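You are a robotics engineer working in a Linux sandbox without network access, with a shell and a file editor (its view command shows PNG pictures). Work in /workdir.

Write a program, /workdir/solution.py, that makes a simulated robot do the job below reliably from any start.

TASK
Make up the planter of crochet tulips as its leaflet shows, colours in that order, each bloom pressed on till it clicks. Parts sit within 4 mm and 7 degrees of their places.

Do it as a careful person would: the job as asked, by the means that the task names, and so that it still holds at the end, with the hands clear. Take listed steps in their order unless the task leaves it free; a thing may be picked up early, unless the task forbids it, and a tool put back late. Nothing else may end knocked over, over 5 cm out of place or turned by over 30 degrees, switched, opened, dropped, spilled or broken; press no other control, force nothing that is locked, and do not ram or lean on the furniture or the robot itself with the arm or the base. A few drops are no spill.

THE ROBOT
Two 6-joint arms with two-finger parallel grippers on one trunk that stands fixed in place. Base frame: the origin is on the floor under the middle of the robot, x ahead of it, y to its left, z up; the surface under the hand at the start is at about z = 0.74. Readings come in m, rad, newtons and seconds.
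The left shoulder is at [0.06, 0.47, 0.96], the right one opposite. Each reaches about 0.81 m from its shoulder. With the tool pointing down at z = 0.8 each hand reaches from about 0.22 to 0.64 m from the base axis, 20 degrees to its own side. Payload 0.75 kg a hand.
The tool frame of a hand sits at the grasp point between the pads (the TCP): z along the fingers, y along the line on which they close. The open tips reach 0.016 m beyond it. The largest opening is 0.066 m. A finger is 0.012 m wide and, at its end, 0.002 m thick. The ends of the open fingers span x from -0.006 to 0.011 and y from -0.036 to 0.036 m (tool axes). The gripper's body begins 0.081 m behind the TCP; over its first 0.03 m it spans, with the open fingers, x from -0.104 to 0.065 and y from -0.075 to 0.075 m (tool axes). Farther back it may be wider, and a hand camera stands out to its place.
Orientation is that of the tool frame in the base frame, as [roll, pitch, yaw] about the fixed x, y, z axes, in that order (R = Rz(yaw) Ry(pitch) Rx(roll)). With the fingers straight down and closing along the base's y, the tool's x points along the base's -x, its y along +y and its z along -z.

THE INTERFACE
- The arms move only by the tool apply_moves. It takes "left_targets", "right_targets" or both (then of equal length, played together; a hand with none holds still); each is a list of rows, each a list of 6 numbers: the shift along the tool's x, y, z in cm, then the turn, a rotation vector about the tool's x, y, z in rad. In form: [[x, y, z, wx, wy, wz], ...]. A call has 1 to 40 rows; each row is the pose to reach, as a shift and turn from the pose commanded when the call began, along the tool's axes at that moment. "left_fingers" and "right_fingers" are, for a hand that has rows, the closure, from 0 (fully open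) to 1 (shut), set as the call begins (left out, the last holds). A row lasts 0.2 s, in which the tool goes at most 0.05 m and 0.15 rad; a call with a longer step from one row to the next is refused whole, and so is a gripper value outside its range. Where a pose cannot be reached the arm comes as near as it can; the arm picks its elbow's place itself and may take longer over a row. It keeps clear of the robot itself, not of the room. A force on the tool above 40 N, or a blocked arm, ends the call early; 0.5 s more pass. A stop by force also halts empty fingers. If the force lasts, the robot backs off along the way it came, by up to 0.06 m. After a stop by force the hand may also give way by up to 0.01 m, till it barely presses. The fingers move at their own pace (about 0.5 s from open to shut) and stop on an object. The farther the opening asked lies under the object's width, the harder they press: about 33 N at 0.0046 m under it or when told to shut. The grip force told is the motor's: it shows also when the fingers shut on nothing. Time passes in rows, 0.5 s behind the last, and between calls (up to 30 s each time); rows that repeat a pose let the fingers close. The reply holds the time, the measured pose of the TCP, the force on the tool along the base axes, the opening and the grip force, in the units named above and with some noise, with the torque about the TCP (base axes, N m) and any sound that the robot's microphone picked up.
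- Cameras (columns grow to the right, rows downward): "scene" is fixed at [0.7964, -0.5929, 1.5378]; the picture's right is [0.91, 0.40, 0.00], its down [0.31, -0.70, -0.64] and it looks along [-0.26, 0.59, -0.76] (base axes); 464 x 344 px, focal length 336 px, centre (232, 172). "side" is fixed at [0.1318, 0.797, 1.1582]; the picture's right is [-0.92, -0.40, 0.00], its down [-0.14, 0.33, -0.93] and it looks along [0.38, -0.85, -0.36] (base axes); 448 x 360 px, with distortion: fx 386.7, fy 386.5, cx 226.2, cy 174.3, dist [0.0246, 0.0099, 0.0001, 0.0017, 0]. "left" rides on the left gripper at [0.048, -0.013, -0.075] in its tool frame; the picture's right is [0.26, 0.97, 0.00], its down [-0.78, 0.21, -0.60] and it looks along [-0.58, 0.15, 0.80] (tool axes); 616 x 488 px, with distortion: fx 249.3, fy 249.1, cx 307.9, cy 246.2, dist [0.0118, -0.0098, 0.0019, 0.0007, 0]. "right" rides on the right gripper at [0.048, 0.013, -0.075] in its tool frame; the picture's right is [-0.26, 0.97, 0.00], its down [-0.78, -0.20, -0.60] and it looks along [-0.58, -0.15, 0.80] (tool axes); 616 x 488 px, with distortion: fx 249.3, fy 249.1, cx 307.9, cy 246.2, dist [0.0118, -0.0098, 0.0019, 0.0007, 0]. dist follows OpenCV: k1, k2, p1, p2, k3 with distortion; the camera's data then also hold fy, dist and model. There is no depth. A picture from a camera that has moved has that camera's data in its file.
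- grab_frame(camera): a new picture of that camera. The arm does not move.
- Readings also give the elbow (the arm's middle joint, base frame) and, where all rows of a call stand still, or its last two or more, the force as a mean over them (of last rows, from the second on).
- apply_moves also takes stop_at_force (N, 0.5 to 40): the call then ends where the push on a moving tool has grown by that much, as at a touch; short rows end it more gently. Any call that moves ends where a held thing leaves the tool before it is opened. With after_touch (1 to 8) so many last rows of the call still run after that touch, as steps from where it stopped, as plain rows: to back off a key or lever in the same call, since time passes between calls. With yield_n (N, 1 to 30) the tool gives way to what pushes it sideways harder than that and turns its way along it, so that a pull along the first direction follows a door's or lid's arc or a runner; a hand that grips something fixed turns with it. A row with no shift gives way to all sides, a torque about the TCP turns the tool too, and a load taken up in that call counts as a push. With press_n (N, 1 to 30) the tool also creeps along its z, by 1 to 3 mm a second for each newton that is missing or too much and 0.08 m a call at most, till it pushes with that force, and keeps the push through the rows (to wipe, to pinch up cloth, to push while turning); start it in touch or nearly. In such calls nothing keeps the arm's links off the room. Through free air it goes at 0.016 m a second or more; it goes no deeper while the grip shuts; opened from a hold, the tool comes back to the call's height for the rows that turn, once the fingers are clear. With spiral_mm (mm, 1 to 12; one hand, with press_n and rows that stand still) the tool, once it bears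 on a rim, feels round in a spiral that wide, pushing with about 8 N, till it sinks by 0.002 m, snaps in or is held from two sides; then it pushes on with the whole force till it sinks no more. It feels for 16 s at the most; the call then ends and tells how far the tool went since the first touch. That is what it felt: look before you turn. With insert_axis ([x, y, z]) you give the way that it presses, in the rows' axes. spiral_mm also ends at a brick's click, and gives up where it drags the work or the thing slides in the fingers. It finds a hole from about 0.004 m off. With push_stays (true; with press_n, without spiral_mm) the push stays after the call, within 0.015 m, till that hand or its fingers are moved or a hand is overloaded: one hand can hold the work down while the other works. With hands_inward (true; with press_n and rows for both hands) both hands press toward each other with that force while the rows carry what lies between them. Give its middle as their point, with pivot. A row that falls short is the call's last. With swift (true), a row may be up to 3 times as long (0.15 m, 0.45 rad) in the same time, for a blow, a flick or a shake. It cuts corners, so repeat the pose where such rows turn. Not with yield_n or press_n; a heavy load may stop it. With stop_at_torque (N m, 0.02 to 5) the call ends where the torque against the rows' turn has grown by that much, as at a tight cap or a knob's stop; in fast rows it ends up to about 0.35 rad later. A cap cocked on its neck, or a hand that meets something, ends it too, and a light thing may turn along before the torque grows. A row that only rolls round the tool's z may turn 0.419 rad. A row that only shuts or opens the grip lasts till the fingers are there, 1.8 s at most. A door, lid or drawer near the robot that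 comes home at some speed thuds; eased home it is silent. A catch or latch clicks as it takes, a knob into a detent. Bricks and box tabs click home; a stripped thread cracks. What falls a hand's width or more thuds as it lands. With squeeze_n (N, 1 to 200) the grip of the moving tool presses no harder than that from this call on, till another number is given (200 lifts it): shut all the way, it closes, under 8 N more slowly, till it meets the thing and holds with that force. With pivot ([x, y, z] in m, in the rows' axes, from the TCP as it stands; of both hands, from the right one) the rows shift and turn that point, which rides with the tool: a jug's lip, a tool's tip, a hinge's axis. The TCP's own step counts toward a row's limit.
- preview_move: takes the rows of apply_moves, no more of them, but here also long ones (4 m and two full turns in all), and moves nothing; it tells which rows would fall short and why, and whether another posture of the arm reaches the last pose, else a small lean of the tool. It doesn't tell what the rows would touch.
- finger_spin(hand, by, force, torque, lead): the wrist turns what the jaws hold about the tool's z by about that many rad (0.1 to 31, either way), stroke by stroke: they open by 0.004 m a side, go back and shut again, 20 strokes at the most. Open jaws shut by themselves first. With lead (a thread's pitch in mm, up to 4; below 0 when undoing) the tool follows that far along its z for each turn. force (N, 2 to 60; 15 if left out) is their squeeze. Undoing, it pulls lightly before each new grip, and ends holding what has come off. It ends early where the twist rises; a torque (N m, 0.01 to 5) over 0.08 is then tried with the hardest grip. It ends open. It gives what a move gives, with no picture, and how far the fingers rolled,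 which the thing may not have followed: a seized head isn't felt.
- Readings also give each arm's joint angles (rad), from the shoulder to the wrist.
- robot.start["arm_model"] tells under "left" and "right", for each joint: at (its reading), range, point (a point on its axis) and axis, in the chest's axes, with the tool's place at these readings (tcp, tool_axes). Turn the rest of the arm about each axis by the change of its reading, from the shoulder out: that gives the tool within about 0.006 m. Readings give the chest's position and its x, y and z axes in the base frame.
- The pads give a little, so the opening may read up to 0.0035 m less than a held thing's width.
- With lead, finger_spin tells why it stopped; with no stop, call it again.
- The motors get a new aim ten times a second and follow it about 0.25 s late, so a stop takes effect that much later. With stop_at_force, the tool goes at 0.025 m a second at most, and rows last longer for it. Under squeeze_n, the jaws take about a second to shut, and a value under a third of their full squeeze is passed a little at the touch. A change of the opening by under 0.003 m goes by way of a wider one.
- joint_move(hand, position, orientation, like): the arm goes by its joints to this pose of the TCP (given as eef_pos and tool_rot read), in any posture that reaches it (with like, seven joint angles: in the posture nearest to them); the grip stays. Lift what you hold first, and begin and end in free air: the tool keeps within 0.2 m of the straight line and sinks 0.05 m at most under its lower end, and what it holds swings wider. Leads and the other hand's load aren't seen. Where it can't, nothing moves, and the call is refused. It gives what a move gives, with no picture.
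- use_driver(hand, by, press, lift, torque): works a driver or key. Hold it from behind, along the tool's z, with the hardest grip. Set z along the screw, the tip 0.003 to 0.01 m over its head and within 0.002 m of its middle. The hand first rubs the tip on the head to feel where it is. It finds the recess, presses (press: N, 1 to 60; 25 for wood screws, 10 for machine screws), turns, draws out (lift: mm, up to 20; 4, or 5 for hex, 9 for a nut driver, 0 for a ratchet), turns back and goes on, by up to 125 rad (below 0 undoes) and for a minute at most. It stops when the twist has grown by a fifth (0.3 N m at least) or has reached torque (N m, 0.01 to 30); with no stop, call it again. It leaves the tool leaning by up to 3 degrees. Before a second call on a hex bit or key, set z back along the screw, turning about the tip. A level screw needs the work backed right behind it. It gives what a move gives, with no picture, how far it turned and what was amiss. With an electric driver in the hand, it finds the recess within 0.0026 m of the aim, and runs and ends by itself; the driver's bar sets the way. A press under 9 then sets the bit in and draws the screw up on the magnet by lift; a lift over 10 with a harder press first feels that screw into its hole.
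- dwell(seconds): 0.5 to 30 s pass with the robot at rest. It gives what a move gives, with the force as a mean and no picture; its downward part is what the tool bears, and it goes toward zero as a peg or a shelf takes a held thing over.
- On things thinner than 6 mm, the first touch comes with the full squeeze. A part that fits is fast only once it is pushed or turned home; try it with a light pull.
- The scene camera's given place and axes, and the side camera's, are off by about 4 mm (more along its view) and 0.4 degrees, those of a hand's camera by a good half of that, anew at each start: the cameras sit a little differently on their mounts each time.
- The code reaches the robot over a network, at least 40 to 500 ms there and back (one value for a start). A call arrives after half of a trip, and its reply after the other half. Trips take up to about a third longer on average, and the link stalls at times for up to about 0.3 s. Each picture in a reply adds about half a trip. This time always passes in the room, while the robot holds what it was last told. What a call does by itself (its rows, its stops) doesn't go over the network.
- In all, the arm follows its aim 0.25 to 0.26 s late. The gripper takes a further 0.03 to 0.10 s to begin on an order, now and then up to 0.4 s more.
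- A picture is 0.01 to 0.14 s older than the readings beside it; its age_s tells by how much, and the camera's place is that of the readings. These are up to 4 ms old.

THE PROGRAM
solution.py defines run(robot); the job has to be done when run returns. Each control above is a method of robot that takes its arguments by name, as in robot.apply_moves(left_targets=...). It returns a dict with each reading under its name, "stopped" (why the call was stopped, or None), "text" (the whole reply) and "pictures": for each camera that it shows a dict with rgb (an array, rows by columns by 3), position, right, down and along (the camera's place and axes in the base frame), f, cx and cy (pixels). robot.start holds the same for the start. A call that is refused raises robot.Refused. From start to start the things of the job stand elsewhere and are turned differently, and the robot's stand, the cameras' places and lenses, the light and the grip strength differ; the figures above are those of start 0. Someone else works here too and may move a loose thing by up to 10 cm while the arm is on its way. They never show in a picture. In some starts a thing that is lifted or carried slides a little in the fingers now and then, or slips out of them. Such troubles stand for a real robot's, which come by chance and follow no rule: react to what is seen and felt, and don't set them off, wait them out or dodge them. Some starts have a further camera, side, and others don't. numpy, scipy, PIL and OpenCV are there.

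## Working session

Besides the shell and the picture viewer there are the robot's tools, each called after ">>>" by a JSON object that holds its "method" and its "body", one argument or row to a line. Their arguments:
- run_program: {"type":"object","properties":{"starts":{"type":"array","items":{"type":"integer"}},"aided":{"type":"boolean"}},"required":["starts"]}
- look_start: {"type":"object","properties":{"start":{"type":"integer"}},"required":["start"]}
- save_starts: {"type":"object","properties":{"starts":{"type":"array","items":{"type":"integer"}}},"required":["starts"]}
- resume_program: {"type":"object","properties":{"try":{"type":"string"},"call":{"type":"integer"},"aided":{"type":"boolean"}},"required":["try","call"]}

Start 0 reads:
time_s: 0.0
left_eef_pos: [0.357, 0.2173, 1.0559]
left_tool_rot: [3.129, -0.014, 3.138]
left_contact_force: [-0.4, -0.2, 0.5]
left_torque: [0.03, 0.03, -0.04]
left_gripper_width: 0.066
left_grasp_force: 0.0
left_joint angles: [0.705, 0.117, 0.0, 1.438, 0.0, 1.606, 0.702]
left_elbow: [0.132, 0.4091, 1.251]
right_eef_pos: [0.3378, -0.0987, 1.0017]
right_tool_rot: [-3.124, -0.014, -3.136]
right_contact_force: [0.0, -1.0, 0.3]
right_torque: [-0.02, -0.04, -0.01]
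right_gripper_width: 0.066
right_grasp_force: 0.1
right_joint angles: [0.929, 0.387, 0.0, 1.229, 0.002, 1.548, 0.922]
right_elbow: [0.161, -0.3351, 1.2151]
chest position: [0.0001, -0.0001, 0.9601]
chest axes: [[1.0, 0.0, 0.0], [0.0, 1.0, 0.0], [0.0, 0.0, 1.0]]
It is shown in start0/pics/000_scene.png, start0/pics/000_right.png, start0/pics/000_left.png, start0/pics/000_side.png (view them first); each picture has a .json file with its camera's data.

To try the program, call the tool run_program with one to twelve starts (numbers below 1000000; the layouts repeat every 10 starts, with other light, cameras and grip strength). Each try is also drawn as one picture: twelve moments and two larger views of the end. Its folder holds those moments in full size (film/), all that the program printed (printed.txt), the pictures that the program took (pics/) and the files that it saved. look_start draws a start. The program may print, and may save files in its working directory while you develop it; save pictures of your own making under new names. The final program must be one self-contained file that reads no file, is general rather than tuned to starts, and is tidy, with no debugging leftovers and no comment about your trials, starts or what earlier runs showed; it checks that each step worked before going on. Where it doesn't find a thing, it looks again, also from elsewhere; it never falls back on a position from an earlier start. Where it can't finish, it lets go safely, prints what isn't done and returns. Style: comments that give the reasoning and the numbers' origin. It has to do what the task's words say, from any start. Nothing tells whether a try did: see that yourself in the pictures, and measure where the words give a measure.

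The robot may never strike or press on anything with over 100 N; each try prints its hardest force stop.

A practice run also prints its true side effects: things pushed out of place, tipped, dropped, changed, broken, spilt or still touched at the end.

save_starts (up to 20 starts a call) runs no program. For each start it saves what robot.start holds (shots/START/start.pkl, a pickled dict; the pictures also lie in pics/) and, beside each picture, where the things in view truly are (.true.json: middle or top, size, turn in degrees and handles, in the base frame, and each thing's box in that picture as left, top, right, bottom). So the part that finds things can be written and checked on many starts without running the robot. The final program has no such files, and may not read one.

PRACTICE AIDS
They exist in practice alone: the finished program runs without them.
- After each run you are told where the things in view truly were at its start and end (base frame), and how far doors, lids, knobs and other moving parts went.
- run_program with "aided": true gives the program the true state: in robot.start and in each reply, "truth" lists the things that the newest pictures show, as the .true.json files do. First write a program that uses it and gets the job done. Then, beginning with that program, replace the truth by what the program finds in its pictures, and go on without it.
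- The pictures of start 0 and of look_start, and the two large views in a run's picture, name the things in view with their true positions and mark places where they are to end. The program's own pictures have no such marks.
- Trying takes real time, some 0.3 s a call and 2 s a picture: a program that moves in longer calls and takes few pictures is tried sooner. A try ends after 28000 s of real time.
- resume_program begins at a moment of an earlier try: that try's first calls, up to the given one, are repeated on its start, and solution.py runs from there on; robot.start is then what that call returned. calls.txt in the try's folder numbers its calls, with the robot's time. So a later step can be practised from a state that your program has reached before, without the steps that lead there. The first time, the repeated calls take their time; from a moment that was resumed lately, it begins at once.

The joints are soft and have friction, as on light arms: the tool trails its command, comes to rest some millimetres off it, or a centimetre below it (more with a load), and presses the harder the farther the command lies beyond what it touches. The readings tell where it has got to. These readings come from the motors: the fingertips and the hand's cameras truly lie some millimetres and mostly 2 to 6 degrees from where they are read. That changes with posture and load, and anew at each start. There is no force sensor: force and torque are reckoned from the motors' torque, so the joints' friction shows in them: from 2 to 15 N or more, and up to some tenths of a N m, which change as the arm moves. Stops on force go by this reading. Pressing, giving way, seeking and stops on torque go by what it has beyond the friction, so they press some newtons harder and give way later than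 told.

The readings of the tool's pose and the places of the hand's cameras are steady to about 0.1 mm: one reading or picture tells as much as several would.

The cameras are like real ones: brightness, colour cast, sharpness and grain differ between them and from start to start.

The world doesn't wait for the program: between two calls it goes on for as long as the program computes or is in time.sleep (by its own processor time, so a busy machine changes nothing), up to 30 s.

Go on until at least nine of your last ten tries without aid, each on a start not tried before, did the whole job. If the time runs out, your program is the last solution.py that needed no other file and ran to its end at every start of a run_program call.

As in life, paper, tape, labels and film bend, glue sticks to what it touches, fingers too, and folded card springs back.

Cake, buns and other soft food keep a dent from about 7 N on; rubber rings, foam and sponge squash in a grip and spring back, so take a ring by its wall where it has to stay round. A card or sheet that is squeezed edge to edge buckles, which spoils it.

```bash
cd /workdir; ls -laR . | head -60; for f in start0/pics/*.json; do echo $f; cat $f; echo; done; nproc; free -g; python3 -V; pip list 2>/dev/null
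```

```text
.:
total 16
drwxr-xr-x  4 agent agent 4096 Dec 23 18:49 .
drwxr-xr-x 22 root  root  4096 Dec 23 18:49 ..
drwxr-xr-x  2 agent agent 4096 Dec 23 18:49 pics
drwxr-xr-x  3 agent agent 4096 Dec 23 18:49 start0

./pics:
total 8
drwxr-xr-x 2 agent agent 4096 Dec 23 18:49 .
drwxr-xr-x 4 agent agent 4096 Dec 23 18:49 ..

./start0:
total 12
drwxr-xr-x 3 agent agent 4096 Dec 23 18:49 .
drwxr-xr-x 4 agent agent 4096 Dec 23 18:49 ..
drwxr-xr-x 2 agent agent 4096 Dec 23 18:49 pics

./start0/pics:
total 1344
drwxr-xr-x 2 agent agent   4096 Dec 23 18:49 .
drwxr-xr-x 3 agent agent   4096 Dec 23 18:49 ..
-rw-r--r-- 1 agent agent    274 Jan  1  1970 000_left.json
-rw-r--r-- 1 agent agent 443604 Jan  1  1970 000_left.png
-rw-r--r-- 1 agent agent    279 Jan  1  1970 000_right.json
-rw-r--r-- 1 agent agent 350969 Jan  1  1970 000_right.png
-rw-r--r-- 1 agent agent    197 Jan  1  1970 000_scene.json
-rw-r--r-- 1 agent agent 286129 Jan  1  1970 000_scene.png
-rw-r--r-- 1 agent agent    273 Jan  1  1970 000_side.json
-rw-r--r-- 1 agent agent 263674 Jan  1  1970 000_side.png
start0/pics/000_left.json
{"position": [0.3104, 0.2039, 1.1318], "right": [-0.253, 0.9673, 0.0154], "down": [0.7846, 0.1959, 0.5882], "along": [0.566, 0.1609, -0.8085], "f": 249.3, "cx": 307.9, "cy": 246.2, "fy": 249.1, "dist": [0.0118, -0.0098, 0.0019, 0.0007, 0], "model": "radial", "age_s": 0.022}
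start0/pics/000_right.json
{"position": [0.2904, -0.0858, 1.0778], "right": [0.2506, 0.9678, -0.0209], "down": [0.7848, -0.1905, 0.5896], "along": [0.5667, -0.1641, -0.8074], "f": 249.3, "cx": 307.9, "cy": 246.2, "fy": 249.1, "dist": [0.0118, -0.0098, 0.0019, 0.0007, 0], "model": "radial", "age_s": 0.046}
start0/pics/000_scene.json
{"position": [0.7964, -0.5929, 1.5378], "right": [0.9147, 0.4041, 0.0], "down": [0.3091, -0.6996, -0.6442], "along": [-0.2603, 0.5892, -0.7649], "f": 336.4, "cx": 232.0, "cy": 172.0, "age_s": 0.06}
start0/pics/000_side.json
{"position": [0.1318, 0.797, 1.1582], "right": [-0.9153, -0.4028, 0.0], "down": [-0.1446, 0.3286, -0.9333], "along": [0.376, -0.8543, -0.359], "f": 386.7, "cx": 226.2, "cy": 174.3, "fy": 386.5, "dist": [0.0246, 0.0099, 0.0001, 0.0017, 0], "model": "radial", "age_s": 0.074}
2
               total        used        free      shared  buff/cache   available
Mem:               3           0           3           0           0           3
Swap:              0           0           0
Python 3.13.15
```

View /workdir/start0/pics/000_scene.png

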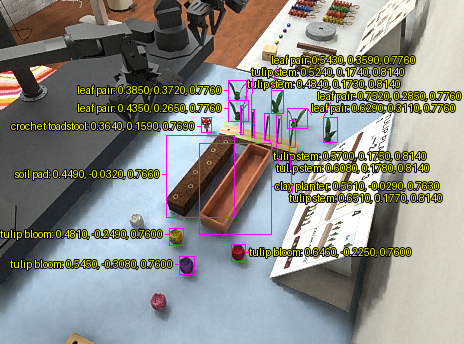

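View /workdir/start0/pics/000_right.png

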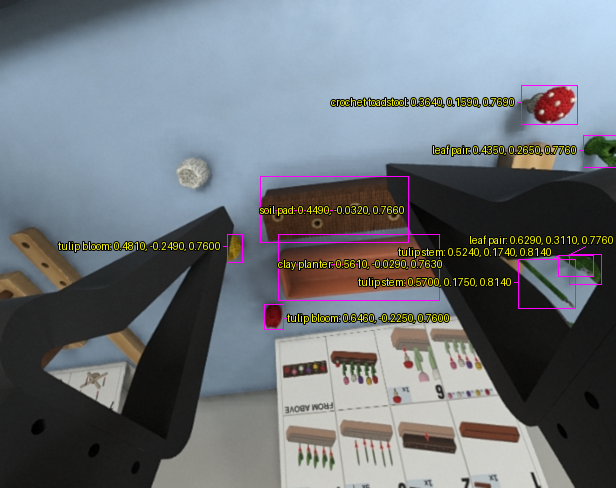

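View /workdir/start0/pics/000_left.png

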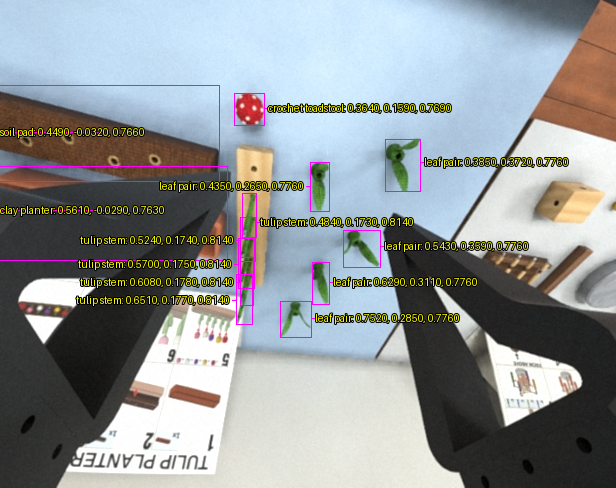

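View /workdir/start0/pics/000_side.png

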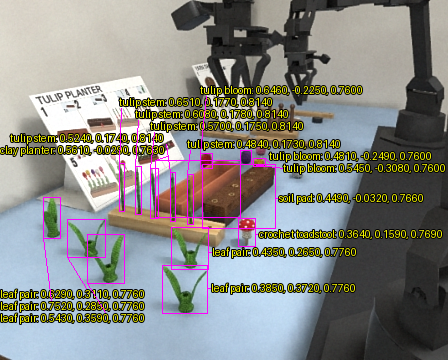

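>>> {"method": "save_starts", "body": {
  "starts": [0,1,2,3,4,5,6,7,8,9,10,11,12,13,14,15,16,17,18,19]
}}

```text
shots/0: start.pkl, pics/000_scene.true.json, pics/000_right.true.json, pics/000_left.true.json, pics/000_side.true.json
shots/1: start.pkl, pics/000_scene.true.json, pics/000_right.true.json, pics/000_left.true.json, pics/000_side.true.json
shots/2: start.pkl, pics/000_scene.true.json, pics/000_right.true.json, pics/000_left.true.json, pics/000_side.true.json
shots/3: start.pkl, pics/000_scene.true.json, pics/000_right.true.json, pics/000_left.true.json, pics/000_side.true.json
shots/4: start.pkl, pics/000_scene.true.json, pics/000_right.true.json, pics/000_left.true.json, pics/000_side.true.json
shots/5: start.pkl, pics/000_scene.true.json, pics/000_right.true.json, pics/000_left.true.json, pics/000_side.true.json
shots/6: start.pkl, pics/000_scene.true.json, pics/000_right.true.json, pics/000_left.true.json, pics/000_side.true.json
shots/7: start.pkl, pics/000_scene.true.json, pics/000_right.true.json, pics/000_left.true.json, pics/000_side.true.json
shots/8: start.pkl, pics/000_scene.true.json, pics/000_right.true.json, pics/000_left.true.json, pics/000_side.true.json
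shots/9: start.pkl, pics/000_scene.true.json, pics/000_right.true.json, pics/000_left.true.json, pics/000_side.true.json
shots/10: start.pkl, pics/000_scene.true.json, pics/000_right.true.json, pics/000_left.true.json, pics/000_side.true.json
shots/11: start.pkl, pics/000_scene.true.json, pics/000_right.true.json, pics/000_left.true.json, pics/000_side.true.json
shots/12: start.pkl, pics/000_scene.true.json, pics/000_right.true.json, pics/000_left.true.json, pics/000_side.true.json
shots/13: start.pkl, pics/000_scene.true.json, pics/000_right.true.json, pics/000_left.true.json, pics/000_side.true.json
shots/14: start.pkl, pics/000_scene.true.json, pics/000_right.true.json, pics/000_left.true.json, pics/000_side.true.json
shots/15: start.pkl, pics/000_scene.true.json, pics/000_right.true.json, pics/000_left.true.json, pics/000_side.true.json
shots/16: start.pkl, pics/000_scene.true.json, pics/000_right.true.json, pics/000_left.true.json, pics/000_side.true.json
shots/17: start.pkl, pics/000_scene.true.json, pics/000_right.true.json, pics/000_left.true.json, pics/000_side.true.json
shots/18: start.pkl, pics/000_scene.true.json, pics/000_right.true.json, pics/000_left.true.json, pics/000_side.true.json
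shots/19: start.pkl, pics/000_scene.true.json, pics/000_right.true.json, pics/000_left.true.json, pics/000_side.true.json
```

```bash
cd /workdir; ls; ls -R shots | head -40; python3 -c "
import numpy, scipy, PIL, cv2
print(numpy.__version__, scipy.__version__, PIL.__version__, cv2.__version__)
import importlib
for m in ['matplotlib','sklearn','torch','skimage','mujoco','numba']:
    try: importlib.import_module(m); print(m,'ok')
    except Exception as e: print(m,'no')
"; which gcc g++ cc
```

```text
pics
shots
start0
shots:
0
1
10
11
12
13
14
15
16
17
18
19
2
3
4
5
6
7
8
9

shots/0:
pics
start.pkl

shots/0/pics:
000_left.json
000_left.png
000_left.true.json
000_right.json
000_right.png
000_right.true.json
000_scene.json
000_scene.png
000_scene.true.json
000_side.json
000_side.png
000_side.true.json

2.3.5 1.16.1 12.3.0 4.12.0
matplotlib no
sklearn no
torch no
skimage no
mujoco ok
numba nowhich: no gcc in (/usr/local/sbin:/usr/local/bin:/usr/sbin:/usr/bin:/sbin:/bin)
which: no g++ in (/usr/local/sbin:/usr/local/bin:/usr/sbin:/usr/bin:/sbin:/bin)
which: no cc in (/usr/local/sbin:/usr/local/bin:/usr/sbin:/usr/bin:/sbin:/bin)
```

```bash
cd /workdir; cat shots/0/pics/000_scene.true.json; echo; python3 -c "
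import pickle
d=pickle.load(open('shots/0/start.pkl','rb'))
for k,v in d.items():
    if k=='pictures':
        for c,p in v.items(): print(c,{a:(b if a!='rgb' else b.shape) for a,b in p.items()})
    else: print(k,':',v)
"
```

```text
{"time_s": 0.0, "things": [{"name": "clay planter", "centre": [0.561, -0.029, 0.763], "size": [0.309, 0.077, 0.046], "yaw": -94.0, "tilt": 0, "foot_top_z": [0.74, 0.786], "box": [199, 143, 271, 234]}, {"name": "soil pad", "centre": [0.449, -0.032, 0.766], "size": [0.29, 0.058, 0.052], "yaw": -95.0, "tilt": 0, "foot_top_z": [0.74, 0.792], "box": [166, 135, 234, 217]}, {"name": "tulip stem", "centre": [0.484, 0.173, 0.814], "size": [0.007, 0.007, 0.135], "yaw": -87.0, "tilt": 2, "foot_top_z": [0.746, 0.881], "box": [240, 105, 243, 134]}, {"name": "leaf pair", "centre": [0.385, 0.372, 0.776], "size": [0.024, 0.07, 0.072], "yaw": 102.0, "tilt": 0, "foot_top_z": [0.74, 0.812], "box": [228, 80, 246, 100]}, {"name": "tulip stem", "centre": [0.524, 0.174, 0.814], "size": [0.007, 0.007, 0.135], "yaw": -87.0, "tilt": 2, "foot_top_z": [0.746, 0.881], "box": [251, 109, 254, 137]}, {"name": "leaf pair", "centre": [0.629, 0.311, 0.776], "size": [0.024, 0.07, 0.072], "yaw": 122.0, "tilt": 0, "foot_top_z": [0.74, 0.812], "box": [287, 108, 307, 128]}, {"name": "tulip stem", "centre": [0.57, 0.175, 0.814], "size": [0.007, 0.007, 0.135], "yaw": -87.0, "tilt": 2, "foot_top_z": [0.746, 0.881], "box": [264, 113, 269, 140]}, {"name": "leaf pair", "centre": [0.752, 0.285, 0.776], "size": [0.024, 0.07, 0.072], "yaw": -144.0, "tilt": 0, "foot_top_z": [0.74, 0.812], "box": [323, 117, 337, 142]}, {"name": "tulip stem", "centre": [0.608, 0.178, 0.814], "size": [0.007, 0.007, 0.135], "yaw": -87.0, "tilt": 2, "foot_top_z": [0.746, 0.881], "box": [276, 115, 281, 143]},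 {"name": "leaf pair", "centre": [0.435, 0.265, 0.776], "size": [0.024, 0.07, 0.072], "yaw": -83.0, "tilt": 0, "foot_top_z": [0.74, 0.812], "box": [228, 100, 248, 121]}, {"name": "tulip stem", "centre": [0.651, 0.177, 0.814], "size": [0.007, 0.007, 0.135], "yaw": -87.0, "tilt": 2, "foot_top_z": [0.746, 0.881], "box": [289, 120, 295, 147]}, {"name": "leaf pair", "centre": [0.543, 0.359, 0.776], "size": [0.024, 0.07, 0.072], "yaw": -13.0, "tilt": 0, "foot_top_z": [0.74, 0.812], "box": [271, 90, 283, 113]}, {"name": "crochet toadstool", "centre": [0.364, 0.159, 0.769], "size": [0.034, 0.034, 0.059], "yaw": 75.0, "tilt": 0, "foot_top_z": [0.74, 0.799], "box": [201, 117, 211, 132]}, {"name": "tulip bloom", "centre": [0.646, -0.225, 0.76], "size": [0.034, 0.034, 0.04], "yaw": 17.0, "tilt": 0, "foot_top_z": [0.74, 0.78], "box": [231, 244, 245, 261]}, {"name": "tulip bloom", "centre": [0.481, -0.249, 0.76], "size": [0.034, 0.034, 0.04], "yaw": 111.0, "tilt": 0, "foot_top_z": [0.74, 0.78], "box": [169, 228, 183, 245]}, {"name": "tulip bloom", "centre": [0.545, -0.308, 0.76], "size": [0.034, 0.034, 0.04], "yaw": 111.0, "tilt": 0, "foot_top_z": [0.74, 0.78], "box": [179, 256, 194, 274]}]}
stopped : None
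text : time_s: 0.0
left_eef_pos: [0.357, 0.2173, 1.0559]
left_tool_rot: [3.129, -0.014, 3.138]
left_contact_force: [-0.4, -0.2, 0.5]
left_torque: [0.03, 0.03, -0.04]
left_gripper_width: 0.066
left_grasp_force: 0.0
left_joint angles: [0.705, 0.117, 0.0, 1.438, 0.0, 1.606, 0.702]
left_elbow: [0.132, 0.4091, 1.251]
right_eef_pos: [0.3378, -0.0987, 1.0017]
right_tool_rot: [-3.124, -0.014, -3.136]
right_contact_force: [0.0, -1.0, 0.3]
right_torque: [-0.02, -0.04, -0.01]
right_gripper_width: 0.066
right_grasp_force: 0.1
right_joint angles: [0.929, 0.387, 0.0, 1.229, 0.002, 1.548, 0.922]
right_elbow: [0.161, -0.3351, 1.2151]
chest position: [0.0001, -0.0001, 0.9601]
chest axes: [[1.0, 0.0, 0.0], [0.0, 1.0, 0.0], [0.0, 0.0, 1.0]]
time_s : 0.0
left_eef_pos : [0.357, 0.2173, 1.0559]
left_tool_rot : [3.129, -0.014, 3.138]
left_contact_force : [-0.4, -0.2, 0.5]
left_torque : [0.03, 0.03, -0.04]
left_gripper_width : 0.066
left_grasp_force : 0.0
left_joint angles : [0.705, 0.117, 0.0, 1.438, 0.0, 1.606, 0.702]
left_elbow : [0.132, 0.4091, 1.251]
right_eef_pos : [0.3378, -0.0987, 1.0017]
right_tool_rot : [-3.124, -0.014, -3.136]
right_contact_force : [0.0, -1.0, 0.3]
right_torque : [-0.02, -0.04, -0.01]
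right_gripper_width : 0.066
right_grasp_force : 0.1
right_joint angles : [0.929, 0.387, 0.0, 1.229, 0.002, 1.548, 0.922]
right_elbow : [0.161, -0.3351, 1.2151]
chest position : [0.0001, -0.0001, 0.9601]
chest axes : [[1.0, 0.0, 0.0], [0.0, 1.0, 0.0], [0.0, 0.0, 1.0]]
scene {'position': array([ 0.7964, -0.5929,  1.5378]), 'right': array([0.9147, 0.4041, 0.    ]), 'down': array([ 0.3091, -0.6996, -0.6442]), 'along': array([-0.2603,  0.5892, -0.7649]), 'f': 336.4, 'cx': 232.0, 'cy': 172.0, 'age_s': 0.06, 'rgb': (344, 464, 3)}
right {'position': array([ 0.2904, -0.0858,  1.0778]), 'right': array([ 0.2506,  0.9678, -0.0209]), 'down': array([ 0.7848, -0.1905,  0.5896]), 'along': array([ 0.5667, -0.1641, -0.8074]), 'f': 249.3, 'cx': 307.9, 'cy': 246.2, 'fy': 249.1, 'dist': array([ 0.0118, -0.0098,  0.0019,  0.0007,  0.    ]), 'model': 'radial', 'age_s': 0.046, 'rgb': (488, 616, 3)}
left {'position': array([0.3104, 0.2039, 1.1318]), 'right': array([-0.253 ,  0.9673,  0.0154]), 'down': array([0.7846, 0.1959, 0.5882]), 'along': array([ 0.566 ,  0.1609, -0.8085]), 'f': 249.3, 'cx': 307.9, 'cy': 246.2, 'fy': 249.1, 'dist': array([ 0.0118, -0.0098,  0.0019,  0.0007,  0.    ]), 'model': 'radial', 'age_s': 0.022, 'rgb': (488, 616, 3)}
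side {'position': array([0.1318, 0.797 , 1.1582]), 'right': array([-0.9153, -0.4028,  0.    ]), 'down': array([-0.1446,  0.3286, -0.9333]), 'along': array([ 0.376 , -0.8543, -0.359 ]), 'f': 386.7, 'cx': 226.2, 'cy': 174.3, 'fy': 386.5, 'dist': array([0.0246, 0.0099, 0.0001, 0.0017, 0.    ]), 'model': 'radial', 'age_s': 0.074, 'rgb': (360, 448, 3)}
arm_model : {'left': {'at': [0.70459, 0.11606, 0.0, 1.43885, 0.0007, 1.60623, 0.70075], 'range': [[-3.05433, 3.05433], [-1.81514, 1.22173], [0.0, 0.0], [0.03491, 3.10669], [-3.05433, 3.05433], [-1.8326, 2.19911], [-3.05433, 3.05433]], 'point': [[0.06, 0.47, -0.048], [0.06, 0.47, 0.0], [0.06, 0.47, 0.0], [0.1315, 0.4092, 0.2911], [0.2839, 0.2796, 0.2942], [0.3601, 0.2149, 0.2958], [0.3585, 0.2162, 0.1911]], 'axis': [[0.0, 0.0, -1.0], [0.6477, 0.7619, 0.0], [0.0, 0.0, 0.0], [0.6477, 0.7619, 0.0], [-0.7618, 0.6477, -0.0158], [0.6477, 0.7619, -0.0006], [0.0153, -0.0122, 0.9998]], 'slides': [False, False, False, False, False, False, False], 'tcp': [0.3571, 0.2173, 0.0961], 'tool_axes': [[-0.9999, 0.0029, 0.0145], [0.0031, 0.9999, 0.0121], [-0.0145, 0.0122, -0.9998]]}, 'right': {'at': [0.92799, 0.38799, 0.0, 1.22906, 0.00105, 1.54758, 0.92101], 'range': [[-3.05433, 3.05433], [-1.81514, 1.22173], [0.0, 0.0], [0.03491, 3.10669], [-3.05433, 3.05433], [-1.8326, 2.19911], [-3.05433, 3.05433]], 'point': [[0.06, -0.47, -0.0481], [0.06, -0.47, 0.0], [0.06, -0.47, 0.0], [0.1611, -0.335, 0.2552], [0.2808, -0.1751, 0.2459], [0.3407, -0.0952, 0.2413], [0.3392, -0.097, 0.1366]], 'axis': [[0.0, 0.0, 1.0], [-0.8004, 0.5994, 0.0], [0.0, 0.0, 0.0], [-0.8004, 0.5994, 0.0], [0.5988, 0.7996, -0.0463], [-0.8004, 0.5995, 0.0011], [-0.0148, -0.0179, -0.9997]], 'slides': [False, False, False, False, False, False, False], 'tcp': [0.3378, -0.0987, 0.0416], 'tool_axes':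 [[-0.9999, -0.006, 0.0141], [-0.0063, 0.9998, -0.0178], [-0.014, -0.0179, -0.9997]]}}
```

```bash
cd /workdir; mkdir -p v; python3 -c "
import cv2, numpy as np
ims=[cv2.imread(f'shots/{i}/pics/000_scene.png') for i in range(10)]
print([im.shape for im in ims])
ims=[cv2.resize(i,(464,344)) for i in ims]
ims+= [np.zeros_like(ims[0])]*2
cv2.imwrite('v/a.png',np.vstack([np.hstack(ims[i*4:i*4+4]) for i in range(3)]))
for c in ['scene','side','right','left']:
    im=cv2.imread(f'shots/0/pics/000_{c}.png'); cv2.imwrite(f'v/s0_{c}.png',cv2.resize(im,None,fx=2.5,fy=2.5,interpolation=cv2.INTER_CUBIC))
"
```

```text
[(344, 464, 3), (344, 464, 3), (344, 464, 3), (344, 464, 3), (344, 464, 3), (344, 464, 3), (344, 464, 3), (344, 464, 3), (344, 464, 3), (344, 464, 3)]
```

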